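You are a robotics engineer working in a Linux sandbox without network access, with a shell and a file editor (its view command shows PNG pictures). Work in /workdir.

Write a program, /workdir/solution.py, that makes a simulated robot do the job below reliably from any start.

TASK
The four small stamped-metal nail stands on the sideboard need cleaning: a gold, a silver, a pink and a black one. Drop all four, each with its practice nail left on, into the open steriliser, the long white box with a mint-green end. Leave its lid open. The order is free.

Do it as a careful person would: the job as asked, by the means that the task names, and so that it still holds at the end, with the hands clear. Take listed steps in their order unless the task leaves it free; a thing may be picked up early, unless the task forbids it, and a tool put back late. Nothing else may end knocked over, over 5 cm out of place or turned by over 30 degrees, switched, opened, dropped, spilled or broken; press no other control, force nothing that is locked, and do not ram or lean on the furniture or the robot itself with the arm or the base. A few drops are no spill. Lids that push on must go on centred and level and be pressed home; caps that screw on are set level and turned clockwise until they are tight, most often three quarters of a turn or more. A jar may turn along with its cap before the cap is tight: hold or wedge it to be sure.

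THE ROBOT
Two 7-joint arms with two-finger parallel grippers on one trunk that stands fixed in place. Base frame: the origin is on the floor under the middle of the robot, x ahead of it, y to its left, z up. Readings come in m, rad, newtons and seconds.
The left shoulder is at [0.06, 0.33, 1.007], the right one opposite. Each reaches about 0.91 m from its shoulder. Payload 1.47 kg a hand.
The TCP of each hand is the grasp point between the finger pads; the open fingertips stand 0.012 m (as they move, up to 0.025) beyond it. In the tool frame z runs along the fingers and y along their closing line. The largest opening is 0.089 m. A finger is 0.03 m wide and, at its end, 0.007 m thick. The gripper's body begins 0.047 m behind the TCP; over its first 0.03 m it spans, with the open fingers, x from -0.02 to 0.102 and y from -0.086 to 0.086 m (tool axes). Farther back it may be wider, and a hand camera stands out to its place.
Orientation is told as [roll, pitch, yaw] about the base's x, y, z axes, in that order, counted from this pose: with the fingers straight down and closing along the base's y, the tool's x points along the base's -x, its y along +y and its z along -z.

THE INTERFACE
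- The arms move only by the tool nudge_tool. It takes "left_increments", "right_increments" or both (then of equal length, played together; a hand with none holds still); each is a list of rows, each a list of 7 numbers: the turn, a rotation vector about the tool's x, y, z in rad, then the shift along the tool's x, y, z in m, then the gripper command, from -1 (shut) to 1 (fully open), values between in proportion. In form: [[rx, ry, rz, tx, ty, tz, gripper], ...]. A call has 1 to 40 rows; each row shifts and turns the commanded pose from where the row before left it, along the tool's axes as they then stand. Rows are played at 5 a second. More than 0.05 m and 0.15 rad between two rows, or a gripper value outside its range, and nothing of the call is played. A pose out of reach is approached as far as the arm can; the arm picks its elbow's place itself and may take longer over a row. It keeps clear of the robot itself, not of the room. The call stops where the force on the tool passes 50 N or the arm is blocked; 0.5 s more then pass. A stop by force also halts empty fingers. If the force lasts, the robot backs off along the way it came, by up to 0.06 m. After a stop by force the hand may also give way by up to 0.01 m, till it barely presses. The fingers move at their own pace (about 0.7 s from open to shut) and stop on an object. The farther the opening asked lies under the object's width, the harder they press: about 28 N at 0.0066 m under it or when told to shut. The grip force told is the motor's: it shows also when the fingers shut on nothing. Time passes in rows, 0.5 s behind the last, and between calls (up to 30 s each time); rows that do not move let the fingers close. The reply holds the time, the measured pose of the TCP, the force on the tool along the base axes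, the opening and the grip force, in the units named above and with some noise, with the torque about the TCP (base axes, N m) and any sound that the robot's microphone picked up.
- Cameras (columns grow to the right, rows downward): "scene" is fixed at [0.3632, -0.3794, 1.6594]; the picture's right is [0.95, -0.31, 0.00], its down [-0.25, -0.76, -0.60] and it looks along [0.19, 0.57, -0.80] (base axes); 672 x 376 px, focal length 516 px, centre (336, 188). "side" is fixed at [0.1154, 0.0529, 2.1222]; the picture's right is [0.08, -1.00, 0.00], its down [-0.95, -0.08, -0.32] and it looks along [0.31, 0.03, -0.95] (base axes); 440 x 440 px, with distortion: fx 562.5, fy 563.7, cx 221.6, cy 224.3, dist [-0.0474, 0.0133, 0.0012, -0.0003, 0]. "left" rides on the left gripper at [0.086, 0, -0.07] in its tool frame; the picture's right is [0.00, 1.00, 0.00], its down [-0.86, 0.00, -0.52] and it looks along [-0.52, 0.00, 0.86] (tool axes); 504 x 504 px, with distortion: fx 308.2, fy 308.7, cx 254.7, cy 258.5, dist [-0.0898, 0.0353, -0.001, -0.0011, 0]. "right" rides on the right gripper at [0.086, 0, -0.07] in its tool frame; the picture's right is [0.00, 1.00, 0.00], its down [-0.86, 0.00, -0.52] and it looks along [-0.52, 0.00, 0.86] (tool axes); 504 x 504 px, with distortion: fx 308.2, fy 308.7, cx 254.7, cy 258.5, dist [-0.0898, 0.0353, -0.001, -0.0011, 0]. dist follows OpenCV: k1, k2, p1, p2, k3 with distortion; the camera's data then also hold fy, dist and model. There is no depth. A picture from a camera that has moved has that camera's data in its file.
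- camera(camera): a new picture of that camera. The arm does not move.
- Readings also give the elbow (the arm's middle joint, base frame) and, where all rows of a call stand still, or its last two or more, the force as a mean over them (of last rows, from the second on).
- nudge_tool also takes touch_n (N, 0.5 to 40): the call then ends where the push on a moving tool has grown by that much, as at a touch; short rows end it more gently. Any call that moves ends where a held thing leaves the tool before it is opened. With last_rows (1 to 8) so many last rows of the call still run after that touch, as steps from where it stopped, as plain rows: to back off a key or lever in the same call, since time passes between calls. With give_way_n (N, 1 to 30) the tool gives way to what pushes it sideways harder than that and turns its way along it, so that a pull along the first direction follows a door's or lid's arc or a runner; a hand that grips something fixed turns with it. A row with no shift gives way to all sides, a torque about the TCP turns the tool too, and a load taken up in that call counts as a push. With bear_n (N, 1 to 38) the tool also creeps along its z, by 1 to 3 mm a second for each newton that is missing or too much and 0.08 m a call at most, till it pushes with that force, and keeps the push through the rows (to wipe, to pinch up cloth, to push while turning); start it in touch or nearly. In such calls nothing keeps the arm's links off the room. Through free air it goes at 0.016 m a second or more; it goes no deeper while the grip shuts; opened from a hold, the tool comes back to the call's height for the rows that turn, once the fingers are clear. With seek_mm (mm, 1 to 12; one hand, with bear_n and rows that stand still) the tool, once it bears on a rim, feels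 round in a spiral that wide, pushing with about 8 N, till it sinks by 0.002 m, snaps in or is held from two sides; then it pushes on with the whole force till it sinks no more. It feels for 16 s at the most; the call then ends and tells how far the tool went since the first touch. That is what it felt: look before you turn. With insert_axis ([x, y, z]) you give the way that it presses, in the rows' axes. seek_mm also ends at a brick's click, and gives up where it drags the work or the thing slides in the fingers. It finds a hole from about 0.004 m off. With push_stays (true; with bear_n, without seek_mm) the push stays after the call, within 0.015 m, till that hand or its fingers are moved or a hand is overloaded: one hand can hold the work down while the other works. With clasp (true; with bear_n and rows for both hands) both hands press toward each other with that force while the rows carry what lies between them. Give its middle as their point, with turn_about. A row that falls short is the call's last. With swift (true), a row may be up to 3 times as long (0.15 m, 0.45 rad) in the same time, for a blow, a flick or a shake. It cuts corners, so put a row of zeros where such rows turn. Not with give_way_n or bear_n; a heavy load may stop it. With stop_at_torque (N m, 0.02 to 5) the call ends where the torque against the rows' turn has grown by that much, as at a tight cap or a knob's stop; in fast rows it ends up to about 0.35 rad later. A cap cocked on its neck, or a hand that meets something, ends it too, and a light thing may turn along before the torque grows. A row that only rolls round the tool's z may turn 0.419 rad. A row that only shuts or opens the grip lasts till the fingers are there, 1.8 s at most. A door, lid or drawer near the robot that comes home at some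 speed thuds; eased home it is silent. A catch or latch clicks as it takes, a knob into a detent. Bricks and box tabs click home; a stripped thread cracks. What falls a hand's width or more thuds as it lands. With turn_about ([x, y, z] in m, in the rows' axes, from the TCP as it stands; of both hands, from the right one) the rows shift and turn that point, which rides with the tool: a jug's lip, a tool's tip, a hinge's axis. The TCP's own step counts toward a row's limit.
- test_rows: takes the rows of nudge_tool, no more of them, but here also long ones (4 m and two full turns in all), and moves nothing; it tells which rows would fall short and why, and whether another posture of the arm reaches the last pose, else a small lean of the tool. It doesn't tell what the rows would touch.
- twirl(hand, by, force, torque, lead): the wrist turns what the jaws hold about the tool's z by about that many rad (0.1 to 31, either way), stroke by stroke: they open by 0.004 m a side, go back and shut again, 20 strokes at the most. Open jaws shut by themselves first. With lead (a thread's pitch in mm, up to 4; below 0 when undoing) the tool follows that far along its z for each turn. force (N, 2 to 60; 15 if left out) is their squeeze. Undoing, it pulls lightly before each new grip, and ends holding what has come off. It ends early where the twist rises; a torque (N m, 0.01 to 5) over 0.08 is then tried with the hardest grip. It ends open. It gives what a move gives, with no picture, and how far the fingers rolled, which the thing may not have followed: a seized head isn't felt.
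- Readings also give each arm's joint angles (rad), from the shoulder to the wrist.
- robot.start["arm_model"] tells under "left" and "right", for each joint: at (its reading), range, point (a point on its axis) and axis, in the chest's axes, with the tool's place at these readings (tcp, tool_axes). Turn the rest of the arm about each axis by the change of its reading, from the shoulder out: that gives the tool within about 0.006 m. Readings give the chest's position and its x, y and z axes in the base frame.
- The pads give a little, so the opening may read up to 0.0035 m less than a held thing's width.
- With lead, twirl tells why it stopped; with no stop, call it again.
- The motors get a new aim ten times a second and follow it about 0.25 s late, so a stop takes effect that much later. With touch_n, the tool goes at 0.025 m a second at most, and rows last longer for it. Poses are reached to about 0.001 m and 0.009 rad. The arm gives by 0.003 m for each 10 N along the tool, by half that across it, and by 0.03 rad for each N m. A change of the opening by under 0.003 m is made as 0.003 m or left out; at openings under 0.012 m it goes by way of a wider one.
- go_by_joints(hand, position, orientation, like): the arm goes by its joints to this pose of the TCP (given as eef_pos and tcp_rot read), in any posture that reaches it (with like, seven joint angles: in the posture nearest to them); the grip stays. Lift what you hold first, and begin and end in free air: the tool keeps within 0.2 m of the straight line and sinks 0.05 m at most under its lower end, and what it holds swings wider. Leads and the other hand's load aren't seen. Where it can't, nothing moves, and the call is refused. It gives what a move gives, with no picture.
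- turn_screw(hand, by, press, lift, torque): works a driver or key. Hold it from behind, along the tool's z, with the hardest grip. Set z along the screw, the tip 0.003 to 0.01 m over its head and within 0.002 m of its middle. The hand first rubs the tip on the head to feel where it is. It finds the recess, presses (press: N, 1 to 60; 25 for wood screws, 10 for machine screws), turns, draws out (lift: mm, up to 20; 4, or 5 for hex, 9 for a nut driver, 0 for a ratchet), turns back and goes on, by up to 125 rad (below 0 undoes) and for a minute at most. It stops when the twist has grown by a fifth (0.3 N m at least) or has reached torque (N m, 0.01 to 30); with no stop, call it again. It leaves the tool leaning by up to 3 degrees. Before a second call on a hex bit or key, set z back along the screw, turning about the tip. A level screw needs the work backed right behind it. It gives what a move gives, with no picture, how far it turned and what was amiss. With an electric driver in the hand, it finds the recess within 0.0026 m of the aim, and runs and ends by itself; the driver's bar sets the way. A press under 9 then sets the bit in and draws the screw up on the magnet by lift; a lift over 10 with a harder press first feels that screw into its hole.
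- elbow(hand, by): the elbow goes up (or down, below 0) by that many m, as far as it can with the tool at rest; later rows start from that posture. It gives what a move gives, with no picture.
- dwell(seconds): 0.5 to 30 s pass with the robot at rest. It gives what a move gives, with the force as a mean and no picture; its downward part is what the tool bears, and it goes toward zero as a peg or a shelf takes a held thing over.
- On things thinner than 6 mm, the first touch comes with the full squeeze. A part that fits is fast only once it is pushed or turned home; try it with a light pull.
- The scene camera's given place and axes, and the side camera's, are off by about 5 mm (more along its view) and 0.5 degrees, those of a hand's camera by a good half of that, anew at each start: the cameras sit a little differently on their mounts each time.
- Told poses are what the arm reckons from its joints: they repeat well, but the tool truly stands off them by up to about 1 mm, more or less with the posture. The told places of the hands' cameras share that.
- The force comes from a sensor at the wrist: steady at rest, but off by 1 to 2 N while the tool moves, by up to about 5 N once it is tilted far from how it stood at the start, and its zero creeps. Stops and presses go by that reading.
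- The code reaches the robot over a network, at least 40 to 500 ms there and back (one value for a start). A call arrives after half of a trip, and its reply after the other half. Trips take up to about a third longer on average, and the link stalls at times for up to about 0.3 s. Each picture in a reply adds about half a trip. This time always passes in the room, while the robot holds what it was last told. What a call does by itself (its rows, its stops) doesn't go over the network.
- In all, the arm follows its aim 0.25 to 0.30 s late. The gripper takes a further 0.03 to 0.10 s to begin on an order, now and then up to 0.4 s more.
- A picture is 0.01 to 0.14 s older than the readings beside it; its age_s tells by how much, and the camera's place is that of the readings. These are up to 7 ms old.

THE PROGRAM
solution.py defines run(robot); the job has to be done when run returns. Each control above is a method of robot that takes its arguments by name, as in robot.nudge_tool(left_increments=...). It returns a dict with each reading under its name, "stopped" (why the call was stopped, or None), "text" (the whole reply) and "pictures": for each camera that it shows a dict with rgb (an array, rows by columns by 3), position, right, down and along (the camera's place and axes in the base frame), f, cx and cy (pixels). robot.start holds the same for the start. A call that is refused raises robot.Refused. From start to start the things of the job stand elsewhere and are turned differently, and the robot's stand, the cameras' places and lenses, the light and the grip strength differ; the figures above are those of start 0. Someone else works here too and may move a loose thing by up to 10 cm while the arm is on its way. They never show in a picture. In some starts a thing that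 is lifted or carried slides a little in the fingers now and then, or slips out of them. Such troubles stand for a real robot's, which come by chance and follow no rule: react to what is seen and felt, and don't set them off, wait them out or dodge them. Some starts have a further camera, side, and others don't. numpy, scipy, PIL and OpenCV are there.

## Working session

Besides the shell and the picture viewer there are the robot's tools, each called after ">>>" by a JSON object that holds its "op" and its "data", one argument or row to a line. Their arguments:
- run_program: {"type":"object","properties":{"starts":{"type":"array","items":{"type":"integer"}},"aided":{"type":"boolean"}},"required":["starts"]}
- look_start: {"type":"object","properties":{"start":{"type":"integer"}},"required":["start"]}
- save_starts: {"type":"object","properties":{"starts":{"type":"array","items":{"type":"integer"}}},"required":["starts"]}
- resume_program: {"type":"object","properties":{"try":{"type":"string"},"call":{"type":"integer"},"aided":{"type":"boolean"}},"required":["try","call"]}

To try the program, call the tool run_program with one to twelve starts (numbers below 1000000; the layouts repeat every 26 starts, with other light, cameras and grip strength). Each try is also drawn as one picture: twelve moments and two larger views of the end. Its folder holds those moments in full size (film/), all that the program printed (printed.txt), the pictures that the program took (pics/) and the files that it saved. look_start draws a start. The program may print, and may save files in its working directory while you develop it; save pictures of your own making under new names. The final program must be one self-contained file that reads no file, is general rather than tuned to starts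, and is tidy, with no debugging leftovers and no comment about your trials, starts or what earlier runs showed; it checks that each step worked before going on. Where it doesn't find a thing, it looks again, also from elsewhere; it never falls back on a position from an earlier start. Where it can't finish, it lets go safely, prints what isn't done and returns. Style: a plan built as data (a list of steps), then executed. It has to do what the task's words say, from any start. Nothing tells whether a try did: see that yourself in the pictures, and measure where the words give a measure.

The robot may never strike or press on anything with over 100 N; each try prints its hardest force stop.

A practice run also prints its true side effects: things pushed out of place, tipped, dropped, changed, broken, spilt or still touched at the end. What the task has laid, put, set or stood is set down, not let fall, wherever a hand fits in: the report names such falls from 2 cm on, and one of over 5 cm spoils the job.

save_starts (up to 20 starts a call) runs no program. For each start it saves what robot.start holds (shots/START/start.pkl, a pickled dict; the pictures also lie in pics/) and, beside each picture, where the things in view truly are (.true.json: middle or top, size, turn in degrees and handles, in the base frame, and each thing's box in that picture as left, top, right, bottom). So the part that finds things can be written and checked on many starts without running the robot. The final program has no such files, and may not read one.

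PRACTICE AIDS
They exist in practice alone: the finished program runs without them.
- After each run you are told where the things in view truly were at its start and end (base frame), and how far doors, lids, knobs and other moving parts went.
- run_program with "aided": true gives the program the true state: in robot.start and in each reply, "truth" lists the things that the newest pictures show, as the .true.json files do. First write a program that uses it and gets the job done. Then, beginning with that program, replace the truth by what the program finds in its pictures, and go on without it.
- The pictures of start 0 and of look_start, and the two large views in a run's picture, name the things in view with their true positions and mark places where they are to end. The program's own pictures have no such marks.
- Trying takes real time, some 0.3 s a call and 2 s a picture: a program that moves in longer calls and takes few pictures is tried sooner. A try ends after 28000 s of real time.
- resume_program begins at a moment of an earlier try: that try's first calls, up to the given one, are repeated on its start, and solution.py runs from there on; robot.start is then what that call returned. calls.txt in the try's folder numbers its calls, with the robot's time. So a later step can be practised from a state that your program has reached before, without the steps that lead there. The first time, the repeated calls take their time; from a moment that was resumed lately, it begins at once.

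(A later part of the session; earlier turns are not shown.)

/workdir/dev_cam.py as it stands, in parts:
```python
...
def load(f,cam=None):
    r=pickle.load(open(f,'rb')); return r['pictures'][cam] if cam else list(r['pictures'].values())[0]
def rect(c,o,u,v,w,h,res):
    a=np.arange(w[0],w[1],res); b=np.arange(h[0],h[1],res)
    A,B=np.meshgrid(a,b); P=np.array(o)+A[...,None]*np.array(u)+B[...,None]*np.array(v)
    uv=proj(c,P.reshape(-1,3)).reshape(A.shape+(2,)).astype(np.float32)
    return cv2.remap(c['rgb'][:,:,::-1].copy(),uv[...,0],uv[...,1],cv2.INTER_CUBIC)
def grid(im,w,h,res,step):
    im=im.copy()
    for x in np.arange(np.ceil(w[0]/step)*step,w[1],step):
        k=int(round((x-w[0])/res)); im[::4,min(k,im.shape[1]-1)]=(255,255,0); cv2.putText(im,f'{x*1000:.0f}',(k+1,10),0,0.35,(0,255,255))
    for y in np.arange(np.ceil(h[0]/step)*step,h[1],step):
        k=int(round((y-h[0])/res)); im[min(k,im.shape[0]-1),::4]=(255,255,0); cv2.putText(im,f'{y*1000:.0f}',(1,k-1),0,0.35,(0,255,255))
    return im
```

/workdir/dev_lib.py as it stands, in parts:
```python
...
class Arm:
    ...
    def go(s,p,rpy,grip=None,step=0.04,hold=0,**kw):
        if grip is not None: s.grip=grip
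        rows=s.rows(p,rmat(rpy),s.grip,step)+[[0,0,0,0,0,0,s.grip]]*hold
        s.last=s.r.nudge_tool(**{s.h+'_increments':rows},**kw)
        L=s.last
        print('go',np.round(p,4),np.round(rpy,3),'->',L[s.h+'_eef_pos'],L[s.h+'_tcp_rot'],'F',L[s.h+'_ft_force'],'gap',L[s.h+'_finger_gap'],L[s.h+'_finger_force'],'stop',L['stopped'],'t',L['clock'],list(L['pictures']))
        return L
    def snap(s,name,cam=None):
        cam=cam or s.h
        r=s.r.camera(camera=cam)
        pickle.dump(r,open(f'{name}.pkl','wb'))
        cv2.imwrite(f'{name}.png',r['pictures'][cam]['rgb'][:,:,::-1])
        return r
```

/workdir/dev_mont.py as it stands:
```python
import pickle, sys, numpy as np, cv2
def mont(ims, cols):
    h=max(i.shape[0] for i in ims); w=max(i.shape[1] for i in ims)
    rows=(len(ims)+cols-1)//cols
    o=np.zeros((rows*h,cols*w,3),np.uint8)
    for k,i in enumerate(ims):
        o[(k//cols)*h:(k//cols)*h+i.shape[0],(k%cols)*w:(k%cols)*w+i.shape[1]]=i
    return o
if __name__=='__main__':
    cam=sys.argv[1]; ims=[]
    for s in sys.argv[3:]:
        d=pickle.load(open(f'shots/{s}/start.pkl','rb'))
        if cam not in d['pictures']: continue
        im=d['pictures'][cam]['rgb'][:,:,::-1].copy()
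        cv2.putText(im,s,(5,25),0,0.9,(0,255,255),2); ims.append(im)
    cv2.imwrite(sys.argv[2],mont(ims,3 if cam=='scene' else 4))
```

View /workdir/view/a.png

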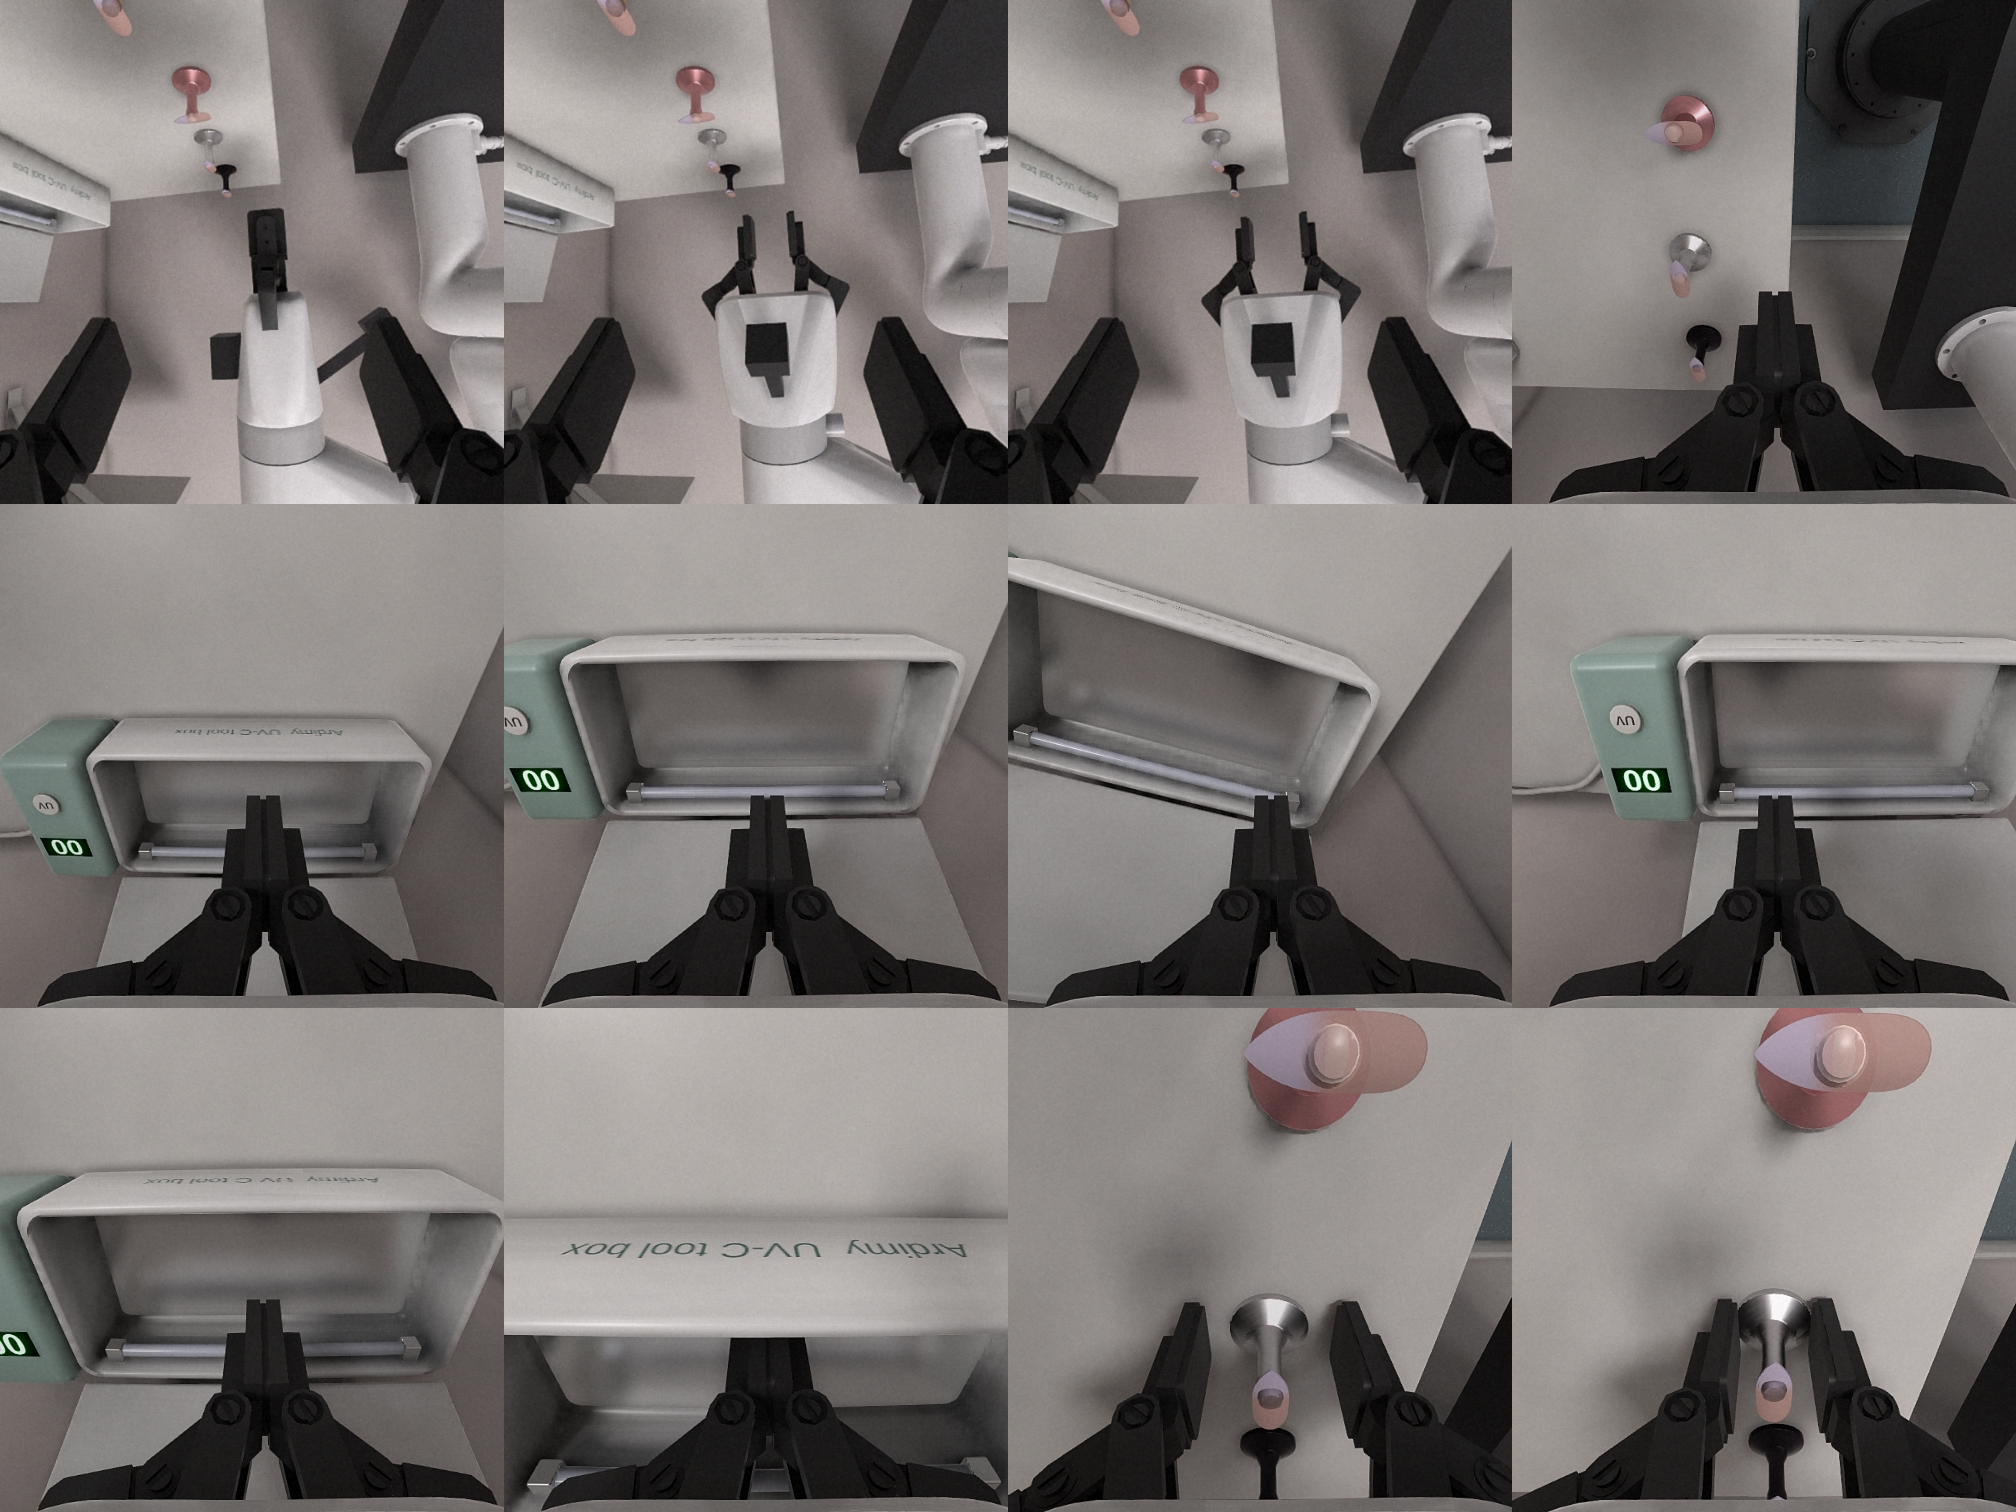

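View /workdir/view/b.png

```text
The path /workdir/view/b.png does not exist. Please provide a valid path.
```

```bash
cd /workdir; python3 -c "
from dev_cam import *
from dev_mont import mont
ims=[]
w=(-.11,.11); h=(-.20,.04)
for n in ['g_a','g_b']:
    r=pickle.load(open(f'runs/003_start1/{n}.pkl','rb')); c=r['pictures']['right']; p=np.array([.33,.13,.93])
    ims.append(grid(rect(c,p,[1,0,0],[0,0,-1],w,h,.0004),w,h,.0004,.02))
print(r.keys(), r['text'])
cv2.imwrite('view/a.png',mont(ims,2))
ims=[]
yaw=np.radians(-85); u=np.array([np.cos(yaw),np.sin(yaw),0]); v=np.array([-np.sin(yaw),np.cos(yaw),0])
w=(-.16,.16); h=(-.08,.08)
for n in ['b_a','b_d']:
  for z in (.862,.812):
    c=load(f'runs/003_start1/{n}.pkl')
    ims.append(grid(rect(c,[.639,.143,z],u,-v,w,h,.0004),w,h,.0004,.02))
cv2.imwrite('view/b.png',mont(ims,2))
" && echo ok
```

```text
dict_keys(['stopped', 'text', 'taken', 'truth', 'pictures']) taken
ok
```

View /workdir/view/a.png

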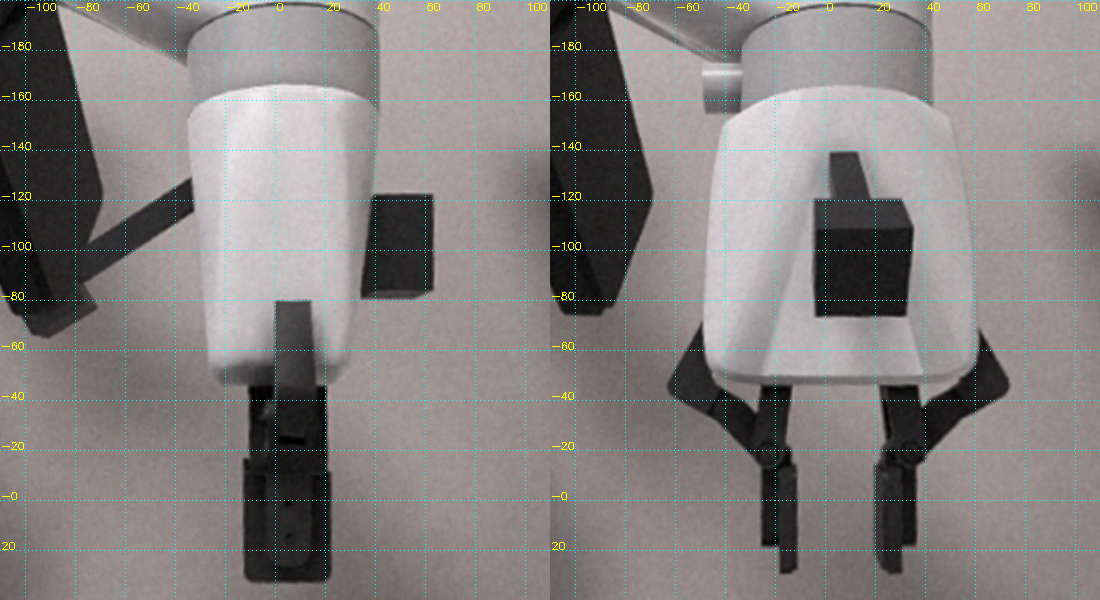

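View /workdir/view/b.png

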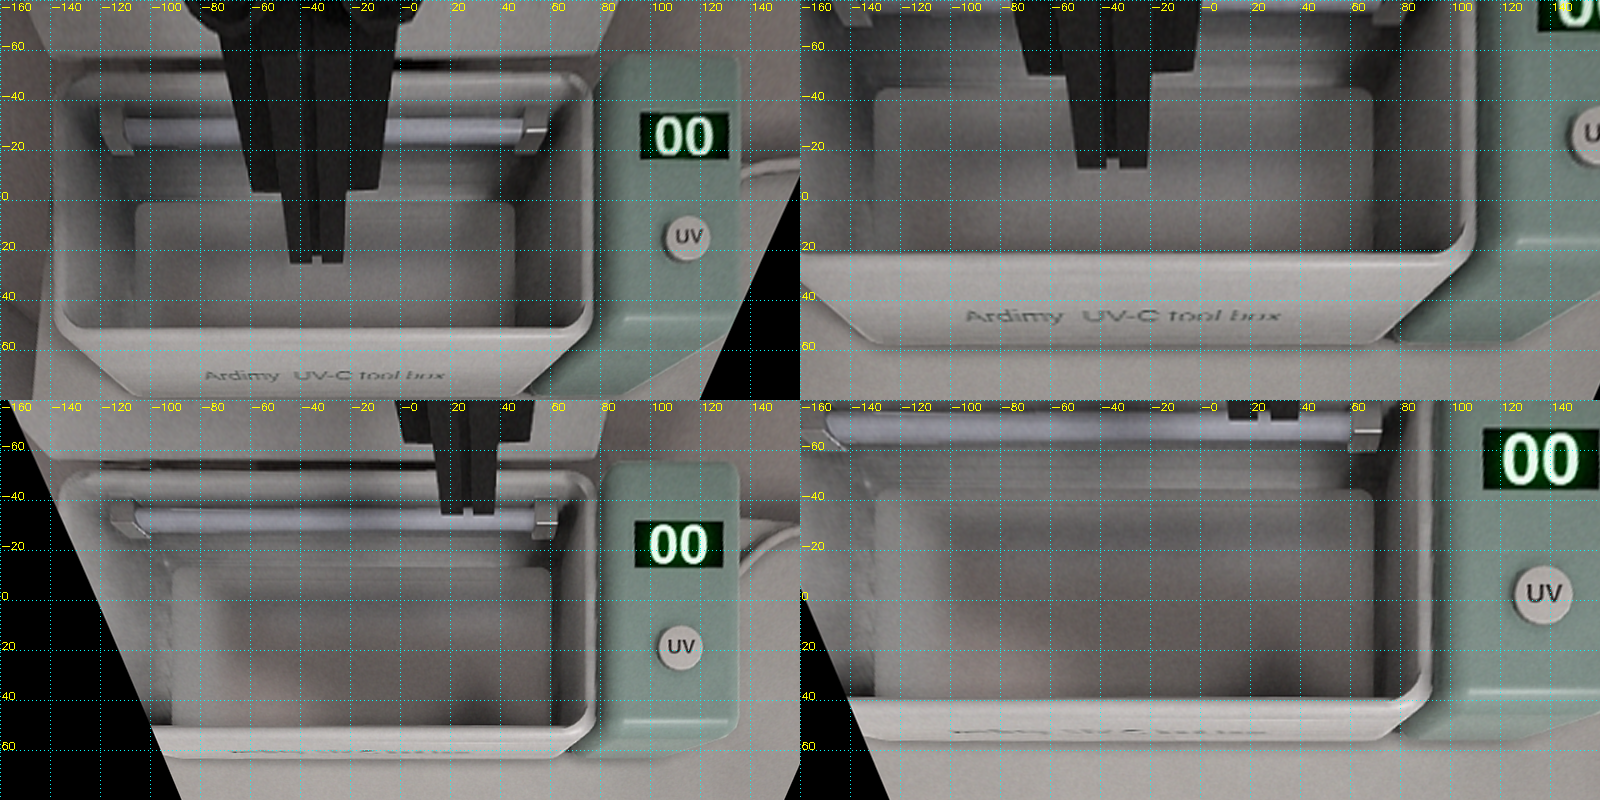

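```bash
cd /workdir; cat > dev_p3.py <<'E'
def G(w): return 2*w/0.089-1
def show(r,key):
    for t in r.get('truth',[]):
        if key in t['name'] or ('practice' in t['name']): print('     ',t['name'],t['centre'],t['yaw'],t['tilt'])
def run(robot):
    T={t['name']:t for t in robot.start['truth']}
    a=Arm(robot,'left'); r=Arm(robot,'right')
    r.go([0.30,-0.25,1.12],[0,0,0.7])
    # rim grip with the tips on the table
    s=np.array(T['pink nail stand']['centre'])
    a.go([s[0],s[1],0.93],[0,0,0],grip=G(0.04))
    a.go([s[0],s[1],0.835],[0,0,0])
    L=a.go([s[0],s[1],0.815],[0,0,0],touch_n=2,step=0.002)
    z=L['left_eef_pos'][2]
    a.go([s[0],s[1],z],[0,0,0],grip=G(0.029),hold=4)
    a.go([s[0],s[1],z+0.02],[0,0,0]); show(a.snap('s_a'),'pink')
    a.go([s[0],s[1],z+0.001],[0,0,0]); a.go([s[0],s[1],z+0.001],[0,0,0],grip=G(0.04),hold=3)
    a.go([s[0],s[1],0.90],[0,0,0]); show(a.snap('s_b'),'pink')
    # stem grip across the nail
    s=np.array(T['silver nail stand']['centre']); Y=[0,0,np.pi/2]
    a.go([s[0],s[1],0.90],Y,grip=G(0.03))
    a.go([s[0],s[1],0.84],Y)
    a.go([s[0],s[1],0.84],Y,grip=G(0.014),hold=3)
    a.go([s[0],s[1],0.84],Y,grip=G(0.008),hold=3); show(a.snap('s_c'),'silver')
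    a.go([s[0],s[1],0.84],Y,grip=-1,hold=3)
    a.go([s[0],s[1],0.87],Y); show(a.snap('s_d'),'silver')
    a.go([s[0],s[1],0.841],Y); a.go([s[0],s[1],0.841],Y,grip=G(0.03),hold=3)
    a.go([s[0],s[1],0.90],Y); show(a.snap('s_e'),'silver')
E
cat dev_lib.py dev_p3.py > solution.py
```

```text
(no output)
```

>>> {"op": "run_program", "data": {
  "starts": [1],
  "aided": true
}}

```text
start 1: the program ran to its end; ended at 27 s after 23 calls; force stops 0; side effects: none; picture: runs/004_start1/film.png
truly, at the start (base frame, m): gold nail stand middle [0.39, -0.03, 0.818], turned -90.0 degrees; tool steriliser middle [0.639, 0.143, 0.834], turned -85.0 degrees; silver nail stand middle [0.39, 0.16, 0.818], turned -90.0 degrees; black nail stand middle [0.39, 0.25, 0.818], turned -90.0 degrees; pink nail stand middle [0.38, 0.07, 0.818], turned 0.0 degrees; ash polish bottle middle [0.6, -0.098, 1.334], turned -86.0 degrees; cocoa polish bottle middle [0.616, -0.03, 1.334], turned -95.0 degrees; lemon polish bottle middle [0.608, 0.038, 1.334], turned -104.0 degrees; sand polish bottle middle [0.608, -0.166, 1.334], turned -77.0 degrees; sky polish bottle middle [0.6, 0.106, 1.334], turned -77.0 degrees; ash brush cap middle [0.6, -0.098, 1.349], turned -86.0 degrees; cocoa brush cap middle [0.616, -0.03, 1.349], turned -95.0 degrees; practice nail middle [0.39, 0.25, 0.836], turned -90.0 degrees; lemon brush cap middle [0.608, 0.038, 1.349], turned -104.0 degrees; practice nail middle [0.39, -0.03, 0.836], turned -90.0 degrees; sand brush cap middle [0.608, -0.166, 1.349], turned -77.0 degrees
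truly, at the end (base frame, m): gold nail stand middle [0.39, -0.03, 0.818], turned -90.0 degrees; tool steriliser middle [0.639, 0.143, 0.834], turned -85.0 degrees; silver nail stand middle [0.39, 0.16, 0.818], turned -90.0 degrees; black nail stand middle [0.39, 0.25, 0.818], turned -90.0 degrees; pink nail stand middle [0.38, 0.07, 0.818], turned -1.0 degrees; practice nail middle [0.39, 0.16, 0.836], turned -90.0 degrees; practice nail middle [0.38, 0.07, 0.836], turned -1.0 degrees; practice nail middle [0.39, 0.25, 0.836], turned -90.0 degrees; practice nail middle [0.39, -0.03, 0.836], turned -90.0 degrees; disinfectant spray trigger middle [0.45, -0.319, 0.98], turned to -0.0 degrees (shut 0.0, open 20.0); steriliser start button middle [0.627, 0.032, 0.868], slid to -0.0 (shut 0.0, open 0.002); disinfectant spray middle [0.45, -0.35, 0.912], turned -90.0 degrees; steriliser lid middle [0.71, 0.177, 0.915], turned to 105.0 degrees (shut 0.0, open 105.0); sand polish bottle middle [0.608, -0.166, 1.334], turned -77.0 degrees; ash polish bottle middle [0.6, -0.098, 1.334], turned -86.0 degrees; sponge middle [0.42, -0.48, 0.816]
truly, parts that move: disinfectant spray trigger turns from 0 (shut) to 20 (open) degrees: -0 at the start, -0 to -0 on the way, -0 at the end; steriliser start button slides from 0 (shut) to 2 (open) mm: -0 at the start, -0 to -0 on the way, -0 at the end; steriliser lid turns from 0 (shut) to 105 (open) degrees: 105 at the start, 105 to 105 on the way, 105 at the end
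> [0.3798, 0.0698, 0.8253] [0.003, -0.003, 0.0] F [0.0, -0.1, -0.1] gap 0.0404 0.1 stop None t 12.6 []
go [0.38 0.07 0.9 ] [0 0 0] -> [0.3795, 0.0705, 0.8998] [-0.002, 0.002, 0.0] F [-0.2, -0.2, -0.5] gap 0.0404 0.0 stop None t 13.6 []
      pink nail stand [0.38, 0.07, 0.818] -1.0 0
      practice nail [0.38, 0.07, 0.836] -1.0 0
      practice nail [0.39, 0.16, 0.836] -90.0 0
      practice nail [0.39, -0.03, 0.836] -90.0 0
      practice nail [0.39, 0.25, 0.836] -90.0 0
go [0.39 0.16 0.9 ] [0.    0.    1.571] -> [0.3904, 0.16, 0.8994] [0.0, 0.005, 1.574] F [0.2, 0.0, 0.2] gap 0.0296 0.1 stop None t 16.8 []
go [0.39 0.16 0.84] [0.    0.    1.571] -> [0.3901, 0.1604, 0.8403] [-0.002, -0.003, 1.573] F [0.4, -0.3, -0.3] gap 0.0296 0.1 stop None t 17.9 []
go [0.39 0.16 0.84] [0.    0.    1.571] -> [0.3897, 0.1597, 0.8398] [-0.002, -0.003, 1.573] F [0.1, 0.0, -0.1] gap 0.0137 0.1 stop None t 19.3 []
go [0.39 0.16 0.84] [0.    0.    1.571] -> [0.3901, 0.1598, 0.8399] [0.005, 0.0, 1.566] F [0.0, -0.2, 0.0] gap 0.0112 17.8 stop None t 20.7 []
      silver nail stand [0.39, 0.16, 0.818] -90.0 0
      practice nail [0.39, 0.16, 0.836] -90.0 0
      practice nail [0.38, 0.07, 0.836] -1.0 0
      practice nail [0.39, 0.25, 0.836] -90.0 0
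      practice nail [0.39, -0.03, 0.836] -90.0 0
go [0.39 0.16 0.84] [0.    0.    1.571] -> [0.3901, 0.1598, 0.8397] [0.001, 0.0, 1.571] F [0.1, -0.1, -0.1] gap 0.0112 18.7 stop None t 22.3 []
go [0.39 0.16 0.87] [0.    0.    1.571] -> [0.389, 0.1605, 0.8707] [0.0, 0.0, 1.569] F [0.3, -0.1, -0.2] gap 0.0112 18.2 stop None t 23.2 []
      silver nail stand [0.389, 0.161, 0.849] -90.0 0
      practice nail [0.389, 0.161, 0.867] -90.0 0
      practice nail [0.39, 0.25, 0.836] -90.0 0
      practice nail [0.38, 0.07, 0.836] -1.0 0
      practice nail [0.39, -0.03, 0.836] -90.0 0
go [0.39  0.16  0.841] [0.    0.    1.571] -> [0.3909, 0.16, 0.8409] [0.0, 0.0, 1.571] F [0.3, 0.3, -0.2] gap 0.0112 18.4 stop None t 24.2 []
go [0.39  0.16  0.841] [0.    0.    1.571] -> [0.3904, 0.1602, 0.8407] [0.0, 0.0, 1.571] F [-0.2, 0.1, -0.1] gap 0.0296 0.0 stop None t 25.9 []
go [0.39 0.16 0.9 ] [0.    0.    1.571] -> [0.3889, 0.1597, 0.9001] [0.0, 0.002, 1.571] F [0.0, 0.1, 0.6] gap 0.0296 0.1 stop None t 27.1 []
      silver nail stand [0.39, 0.16, 0.818] -90.0 0
      practice nail [0.39, 0.16, 0.836] -90.0 0
      practice nail [0.38, 0.07, 0.836] -1.0 0
      practice nail [0.39, 0.25, 0.836] -90.0 0
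      practice nail [0.39, -0.03, 0.836] -90.0 0
```

```bash
cd /workdir; head -20 runs/004_start1/printed.txt | cut -c1-230; cd runs/004_start1; python3 -c "
import sys; sys.path.insert(0,'/workdir')
from dev_mont import mont
import cv2,glob
fs='s_a s_d'.split()
cv2.imwrite('/workdir/view/a.png',mont([cv2.resize(cv2.imread(f+'.png')[250:,130:390],None,fx=2,fy=2,interpolation=cv2.INTER_CUBIC) for f in fs],2))
"
```

```text
go [ 0.3  -0.25  1.12] [0.  0.  0.7] -> [0.3, -0.2506, 1.1195] [-0.003, -0.002, 0.701] F [-0.1, -0.2, 0.4] gap 0.0888 0.1 stop None t 2.2 []
go [0.38 0.07 0.93] [0 0 0] -> [0.3799, 0.07, 0.9308] [0.002, 0.002, -0.002] F [0.1, -0.1, 0.5] gap 0.04 0.0 stop None t 4.4 []
go [0.38  0.07  0.835] [0 0 0] -> [0.3806, 0.0699, 0.8348] [0.002, 0.002, -0.002] F [-0.2, -0.2, 0.0] gap 0.04 0.1 stop None t 5.6 []
go [0.38  0.07  0.815] [0 0 0] -> [0.3806, 0.0702, 0.8242] [0.0, 0.002, -0.002] F [-0.3, 0.1, 0.0] gap 0.0396 0.1 stop stopped in row 7 (left hand): the force on the tool changed by as much as was asked; the commanded pose now lie
go [0.38   0.07   0.8242] [0 0 0] -> [0.3797, 0.0693, 0.8251] [0.0, -0.007, 0.002] F [-0.2, 0.3, 2.6] gap 0.0316 16.4 stop None t 9.3 []
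go [0.38   0.07   0.8442] [0 0 0] -> [0.3794, 0.0714, 0.843] [-0.007, 0.004, 0.0] F [-0.2, 0.1, -0.2] gap 0.0316 16.8 stop None t 10.2 []
      pink nail stand [0.379, 0.071, 0.836] -1.0 1
      practice nail [0.379, 0.071, 0.854] -1.0 1
      practice nail [0.39, 0.16, 0.836] -90.0 0
      practice nail [0.39, -0.03, 0.836] -90.0 0
      practice nail [0.39, 0.25, 0.836] -90.0 0
go [0.38   0.07   0.8252] [0 0 0] -> [0.3811, 0.0696, 0.8254] [0.003, -0.002, 0.0] F [0.2, 0.0, -0.5] gap 0.0316 16.5 stop None t 11.2 []
go [0.38   0.07   0.8252] [0 0 0] -> [0.3798, 0.0698, 0.8253] [0.003, -0.003, 0.0] F [0.0, -0.1, -0.1] gap 0.0404 0.1 stop None t 12.6 []
go [0.38 0.07 0.9 ] [0 0 0] -> [0.3795, 0.0705, 0.8998] [-0.002, 0.002, 0.0] F [-0.2, -0.2, -0.5] gap 0.0404 0.0 stop None t 13.6 []
      pink nail stand [0.38, 0.07, 0.818] -1.0 0
      practice nail [0.38, 0.07, 0.836] -1.0 0
      practice nail [0.39, 0.16, 0.836] -90.0 0
      practice nail [0.39, -0.03, 0.836] -90.0 0
      practice nail [0.39, 0.25, 0.836] -90.0 0
go [0.39 0.16 0.9 ] [0.    0.    1.571] -> [0.3904, 0.16, 0.8994] [0.0, 0.005, 1.574] F [0.2, 0.0, 0.2] gap 0.0296 0.1 stop None t 16.8 []
```

View /workdir/view/a.png

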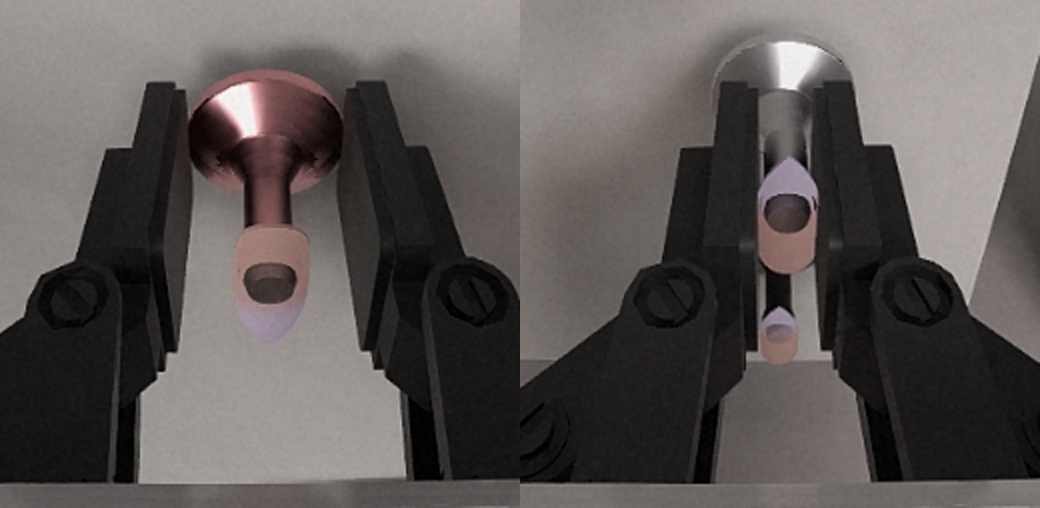

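```bash
cd /workdir; cat > dev_p4.py <<'E'
def G(w): return 2*w/0.089-1
def show(r,key):
    T=r.get('truth',[])
    st=[t for t in T if key in t['name']]
    for t in st: 
        n=min([x for x in T if 'practice' in x['name']],key=lambda x:np.linalg.norm(np.array(x['centre'])-t['centre']))
        print('     ',t['name'],t['centre'],t['yaw'],t['tilt'],'nail',n['centre'],n['yaw'],n['tilt'])
def run(robot):
    T={t['name']:t for t in robot.start['truth']}
    a=Arm(robot,'left'); r=Arm(robot,'right')
    r.go([0.30,-0.25,1.12],[0,0,0.7])
    s=np.array(T['silver nail stand']['centre']); Y=[0,0,np.pi/2]
    a.go([s[0],s[1],0.90],Y,grip=G(0.03))
    a.go([s[0],s[1],0.843],Y)
    a.go([s[0],s[1],0.843],Y,grip=-1,hold=3)
    for dz in (0.001,0.002,0.004):
        a.go([s[0],s[1],0.843-dz],Y,hold=3); show(a.snap('x'),'silver')
    a.go([s[0],s[1],0.86],Y); show(a.snap('s_a'),'silver')
    a.go([s[0],s[1],0.842],Y); a.go([s[0],s[1],0.842],Y,grip=G(0.03),hold=3)
    a.go([s[0],s[1],0.90],Y); show(a.snap('s_b'),'silver')
    s=np.array(T['black nail stand']['centre']); Y=[0,0,0.8]
    a.go([s[0],s[1],0.90],Y,grip=G(0.045))
    a.go([s[0],s[1],0.84],Y)
    a.go([s[0],s[1],0.84],Y,grip=-1,hold=5)
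    a.go([s[0],s[1],0.86],Y); show(a.snap('s_c'),'black')
    a.go([s[0],s[1],0.841],Y); a.go([s[0],s[1],0.841],Y,grip=G(0.045),hold=3)
    a.go([s[0],s[1],0.90],Y); show(a.snap('s_d'),'black')
    s=np.array(T['gold nail stand']['centre']); Y=[0,0,0]
    a.go([s[0],s[1],0.90],Y,grip=G(0.045))
    a.go([s[0],s[1],0.84],Y)
    a.go([s[0],s[1],0.84],Y,grip=-1,hold=5)
    a.go([s[0],s[1],0.86],Y); show(a.snap('s_e'),'gold')
    a.go([s[0]+.08,s[1],0.92],[0,-.3,0]); a.go([s[0]+.08,s[1],0.92],[0,-.3,0],grip=G(0.06),hold=3); print(a.last['text'])
    show(a.snap('s_f'),'gold')
    s=np.array(T['pink nail stand']['centre']); Y=[0,0,0]
    a.go([s[0],s[1],0.90],Y,grip=G(0.045))
    a.go([s[0],s[1],0.84],Y)
    a.go([s[0],s[1],0.84],Y,grip=-1,hold=5)
    a.go([s[0],s[1],0.86],Y)
    a.go([s[0]+.08,s[1],0.93],[0,-1.,0]); a.go([s[0]+.08,s[1],0.93],[0,-1.,0],grip=G(0.06),hold=3)
    a.go([s[0]+.08,s[1],0.95],[0,0,0]); show(a.snap('s_g'),'pink')
E
sed -i "s/'stop',L\['stopped'\],'t',L\['clock'\],list(L\['pictures'\]))/(L['stopped'] or '')[:70])/" dev_lib.py; cat dev_lib.py dev_p4.py > solution.py
```

```text
(no output)
```

>>> {"op": "run_program", "data": {
  "starts": [1],
  "aided": true
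}}

```text
start 1: the program ran to its end; ended at 46 s after 41 calls; force stops 0; side effects: none; picture: runs/005_start1/film.png
truly, at the start (base frame, m): gold nail stand middle [0.39, -0.03, 0.818], turned -90.0 degrees; tool steriliser middle [0.639, 0.143, 0.834], turned -85.0 degrees; silver nail stand middle [0.39, 0.16, 0.818], turned -90.0 degrees; black nail stand middle [0.39, 0.25, 0.818], turned -90.0 degrees; pink nail stand middle [0.38, 0.07, 0.818], turned 0.0 degrees; ash polish bottle middle [0.6, -0.098, 1.334], turned -86.0 degrees; cocoa polish bottle middle [0.616, -0.03, 1.334], turned -95.0 degrees; lemon polish bottle middle [0.608, 0.038, 1.334], turned -104.0 degrees; sand polish bottle middle [0.608, -0.166, 1.334], turned -77.0 degrees; sky polish bottle middle [0.6, 0.106, 1.334], turned -77.0 degrees; ash brush cap middle [0.6, -0.098, 1.349], turned -86.0 degrees; cocoa brush cap middle [0.616, -0.03, 1.349], turned -95.0 degrees; practice nail middle [0.39, 0.25, 0.836], turned -90.0 degrees; lemon brush cap middle [0.608, 0.038, 1.349], turned -104.0 degrees; practice nail middle [0.39, -0.03, 0.836], turned -90.0 degrees; sand brush cap middle [0.608, -0.166, 1.349], turned -77.0 degrees
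truly, at the end (base frame, m): gold nail stand middle [0.482, -0.024, 0.818], turned -90.0 degrees; tool steriliser middle [0.639, 0.143, 0.834], turned -85.0 degrees; silver nail stand middle [0.39, 0.159, 0.818], turned -90.0 degrees; black nail stand middle [0.387, 0.247, 0.818], turned -135.0 degrees; pink nail stand middle [0.493, 0.07, 0.818], turned 0.0 degrees; practice nail middle [0.493, 0.07, 0.836], turned 0.0 degrees; practice nail middle [0.482, -0.024, 0.836], turned -90.0 degrees; practice nail middle [0.39, 0.159, 0.836], turned -90.0 degrees; steriliser start button middle [0.627, 0.032, 0.868], slid to -0.0 (shut 0.0, open 0.002); disinfectant spray trigger middle [0.45, -0.319, 0.98], turned to -0.0 degrees (shut 0.0, open 20.0); practice nail middle [0.387, 0.247, 0.836], turned -135.0 degrees; steriliser lid middle [0.71, 0.177, 0.915], turned to 105.0 degrees (shut 0.0, open 105.0); disinfectant spray middle [0.45, -0.35, 0.912], turned -90.0 degrees; tool steriliser cord middle [0.719, -0.123, 0.817]; sand polish bottle middle [0.608, -0.166, 1.334], turned -77.0 degrees; tool steriliser plug middle [0.738, -0.2, 0.92], turned -90.0 degrees
truly, parts that move: disinfectant spray trigger turns from 0 (shut) to 20 (open) degrees: -0 at the start, -0 to -0 on the way, -0 at the end; steriliser start button slides from 0 (shut) to 2 (open) mm: -0 at the start, -0 to -0 on the way, -0 at the end; steriliser lid turns from 0 (shut) to 105 (open) degrees: 105 at the start, 105 to 105 on the way, 105 at the end
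  0.84] [0 0 0] -> [0.3902, -0.0302, 0.8409] [-0.005, 0.0, -0.002] F [0.0, -0.4, 0.6] gap 0.0452 0.0 
go [ 0.39 -0.03  0.84] [0 0 0] -> [0.3899, -0.0303, 0.84] [0.001, 0.0, -0.002] F [0.0, 0.3, 2.6] gap 0.0289 27.5 
go [ 0.39 -0.03  0.86] [0 0 0] -> [0.3894, -0.0294, 0.8589] [0.003, 0.0, -0.002] F [0.0, -0.1, -0.7] gap 0.0289 27.3 
      gold nail stand [0.39, -0.029, 0.837] -90.0 0 nail [0.39, -0.029, 0.855] -90.0 0
go [ 0.47 -0.03  0.92] [ 0.  -0.3  0. ] -> [0.4712, -0.0293, 0.9206] [-0.009, -0.303, 0.009] F [0.4, -0.3, -0.4] gap 0.0289 27.7 
go [ 0.47 -0.03  0.92] [ 0.  -0.3  0. ] -> [0.4694, -0.0302, 0.9204] [0.005, -0.302, -0.005] F [0.3, 0.1, -0.4] gap 0.0605 0.1 
clock: 34.9
left_eef_pos: [0.4694, -0.0302, 0.9204]
left_tcp_rot: [0.005, -0.302, -0.005]
left_ft_force: [0.3, 0.1, -0.4]
left_mean force: [0.45, 0.08, -0.04]
left_moment: [-0.02, 0.02, -0.01]
left_finger_gap: 0.0605
left_finger_force: 0.1
left_joint angles: [0.646, 0.166, 0.147, 2.049, -0.354, 0.747, -2.121]
left_elbow: [0.1351, 0.2641, 1.2868]
right_eef_pos: [0.3, -0.2497, 1.1203]
right_tcp_rot: [0.0, -0.003, 0.698]
right_ft_force: [-0.1, 0.0, -0.2]
right_mean force: [-0.09, 0.04, -0.1]
right_moment: [0.0, 0.0, 0.0]
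right_finger_gap: 0.0888
right_finger_force: 0.2
right_joint angles: [1.131, -0.867, -0.431, 2.199, -0.33, 1.749, -3.06]
right_elbow: [-0.0021, -0.5141, 1.2332]
left joints allow a turn about the tool's z of: [0.873, -5.236]
chest position: [-0.0001, 0.0, 1.007]
chest axes: [[1.0, 0.0, 0.0], [0.0, 1.0, 0.0], [0.0, 0.0, 1.0]]
      gold nail stand [0.482, -0.024, 0.818] -90.0 0 nail [0.482, -0.024, 0.836] -90.0 0
go [0.38 0.07 0.9 ] [0 0 0] -> [0.38, 0.0698, 0.8999] [-0.003, 0.002, 0.004] F [0.3, 0.3, -0.5] gap 0.0452 0.1 
go [0.38 0.07 0.84] [0 0 0] -> [0.3803, 0.0692, 0.84] [0.002, 0.003, 0.0] F [0.3, -0.4, 0.3] gap 0.0452 0.0 
go [0.38 0.07 0.84] [0 0 0] -> [0.3796, 0.0707, 0.8403] [0.0, 0.002, 0.0] F [-0.2, -0.1, 0.0] gap 0.0112 27.9 
go [0.38 0.07 0.86] [0 0 0] -> [0.3794, 0.0702, 0.8597] [0.0, -0.005, 0.0] F [0.6, 0.0, -0.9] gap 0.0112 27.5 
go [0.46 0.07 0.93] [ 0. -1.  0.] -> [0.4605, 0.0697, 0.9307] [-0.005, -1.003, -0.002] F [1.0, 0.2, -0.3] gap 0.0112 28.0 
go [0.46 0.07 0.93] [ 0. -1.  0.] -> [0.4606, 0.0695, 0.9297] [0.012, -0.995, -0.009] F [1.0, -0.1, 0.0] gap 0.0595 0.1 
go [0.46 0.07 0.95] [0 0 0] -> [0.4594, 0.0703, 0.95] [-0.002, 0.001, -0.004] F [0.2, -0.6, 0.5] gap 0.0595 0.1 
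      pink nail stand [0.493, 0.07, 0.818] 0.0 0 nail [0.493, 0.07, 0.836] 0.0 0
```

```bash
cd /workdir; cd runs/005_start1; grep -E '^go|stand|sound|hear' printed.txt | sed 's/.*-> //' | cut -c1-170;  python3 -c "
import sys; sys.path.insert(0,'/workdir')
from dev_mont import mont
import cv2,glob
fs='s_a s_c s_e s_g'.split()
cv2.imwrite('/workdir/view/a.png',mont([cv2.imread(f+'.png') for f in fs],4))
"
```

```text
[0.2994, -0.2502, 1.1197] [0.002, -0.005, 0.7] F [0.1, -0.1, 0.4] gap 0.0888 0.1 
[0.3898, 0.1597, 0.9001] [0.005, -0.002, 1.574] F [-0.3, 0.0, -0.1] gap 0.03 0.0 
[0.3905, 0.1601, 0.8437] [-0.004, -0.002, 1.571] F [0.2, -0.1, 0.1] gap 0.03 0.0 
[0.3903, 0.1605, 0.8428] [-0.004, 0.0, 1.572] F [0.1, -0.1, 0.1] gap 0.0112 28.1 
[0.3898, 0.1598, 0.8426] [0.0, 0.004, 1.567] F [0.3, -0.6, 2.3] gap 0.0112 27.9 
      silver nail stand [0.39, 0.159, 0.818] -90.0 0 nail [0.39, 0.159, 0.836] -90.0 0
[0.3899, 0.1598, 0.8426] [0.0, 0.004, 1.567] F [-0.7, 0.4, 4.9] gap 0.0112 27.6 
      silver nail stand [0.39, 0.159, 0.818] -90.0 0 nail [0.39, 0.159, 0.836] -90.0 0
[0.3907, 0.1596, 0.8423] [-0.004, -0.004, 1.574] F [-2.8, 0.0, 10.8] gap 0.0112 27.7 
      silver nail stand [0.391, 0.159, 0.818] -90.0 0 nail [0.391, 0.159, 0.836] -90.0 0
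[0.3893, 0.1608, 0.8547] [0.005, -0.003, 1.574] F [0.0, 0.1, -0.3] gap 0.0112 28.2 
      silver nail stand [0.389, 0.16, 0.83] -90.0 0 nail [0.389, 0.16, 0.848] -90.0 0
[0.3904, 0.1594, 0.8426] [0.005, 0.005, 1.565] F [-0.4, -0.2, 1.7] gap 0.0112 27.6 
[0.3898, 0.1605, 0.8413] [-0.005, -0.002, 1.574] F [0.2, 0.0, -0.1] gap 0.0304 0.0 
[0.3899, 0.1596, 0.9006] [0.0, 0.0, 1.571] F [-0.2, -0.1, -0.1] gap 0.0304 0.1 
      silver nail stand [0.39, 0.159, 0.818] -90.0 0 nail [0.39, 0.159, 0.836] -90.0 0
[0.3902, 0.2504, 0.8995] [-0.002, 0.002, 0.799] F [0.3, -0.1, 0.2] gap 0.0452 0.0 
[0.3902, 0.2503, 0.8397] [0.002, 0.002, 0.801] F [0.5, -0.2, -0.3] gap 0.0452 0.0 
[0.3897, 0.2496, 0.8404] [-0.003, -0.003, 0.801] F [0.2, 0.2, -0.2] gap 0.0112 27.6 
[0.3901, 0.2501, 0.86] [0.004, 0.002, 0.801] F [0.0, 0.1, -0.2] gap 0.0112 28.5 
      black nail stand [0.387, 0.247, 0.838] -136.0 1 nail [0.387, 0.247, 0.856] -136.0 1
[0.3896, 0.2503, 0.8408] [0.004, 0.002, 0.801] F [-0.2, -0.2, -0.3] gap 0.0112 27.9 
[0.3898, 0.2502, 0.8409] [-0.004, -0.004, 0.794] F [0.1, 0.1, -0.3] gap 0.0452 0.0 
[0.3902, 0.2493, 0.8996] [-0.002, -0.004, 0.803] F [-0.1, 0.3, 0.6] gap 0.0452 0.1 
      black nail stand [0.387, 0.247, 0.818] -135.0 0 nail [0.387, 0.247, 0.836] -135.0 0
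[0.3905, -0.03, 0.9003] [0.004, 0.007, 0.003] F [0.3, 0.3, -0.1] gap 0.0452 0.0 
[0.3902, -0.0302, 0.8409] [-0.005, 0.0, -0.002] F [0.0, -0.4, 0.6] gap 0.0452 0.0 
[0.3899, -0.0303, 0.84] [0.001, 0.0, -0.002] F [0.0, 0.3, 2.6] gap 0.0289 27.5 
[0.3894, -0.0294, 0.8589] [0.003, 0.0, -0.002] F [0.0, -0.1, -0.7] gap 0.0289 27.3 
      gold nail stand [0.39, -0.029, 0.837] -90.0 0 nail [0.39, -0.029, 0.855] -90.0 0
[0.4712, -0.0293, 0.9206] [-0.009, -0.303, 0.009] F [0.4, -0.3, -0.4] gap 0.0289 27.7 
[0.4694, -0.0302, 0.9204] [0.005, -0.302, -0.005] F [0.3, 0.1, -0.4] gap 0.0605 0.1 
      gold nail stand [0.482, -0.024, 0.818] -90.0 0 nail [0.482, -0.024, 0.836] -90.0 0
[0.38, 0.0698, 0.8999] [-0.003, 0.002, 0.004] F [0.3, 0.3, -0.5] gap 0.0452 0.1 
[0.3803, 0.0692, 0.84] [0.002, 0.003, 0.0] F [0.3, -0.4, 0.3] gap 0.0452 0.0 
[0.3796, 0.0707, 0.8403] [0.0, 0.002, 0.0] F [-0.2, -0.1, 0.0] gap 0.0112 27.9 
[0.3794, 0.0702, 0.8597] [0.0, -0.005, 0.0] F [0.6, 0.0, -0.9] gap 0.0112 27.5 
[0.4605, 0.0697, 0.9307] [-0.005, -1.003, -0.002] F [1.0, 0.2, -0.3] gap 0.0112 28.0 
[0.4606, 0.0695, 0.9297] [0.012, -0.995, -0.009] F [1.0, -0.1, 0.0] gap 0.0595 0.1 
[0.4594, 0.0703, 0.95] [-0.002, 0.001, -0.004] F [0.2, -0.6, 0.5] gap 0.0595 0.1 
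      pink nail stand [0.493, 0.07, 0.818] 0.0 0 nail [0.493, 0.07, 0.836] 0.0 0
```

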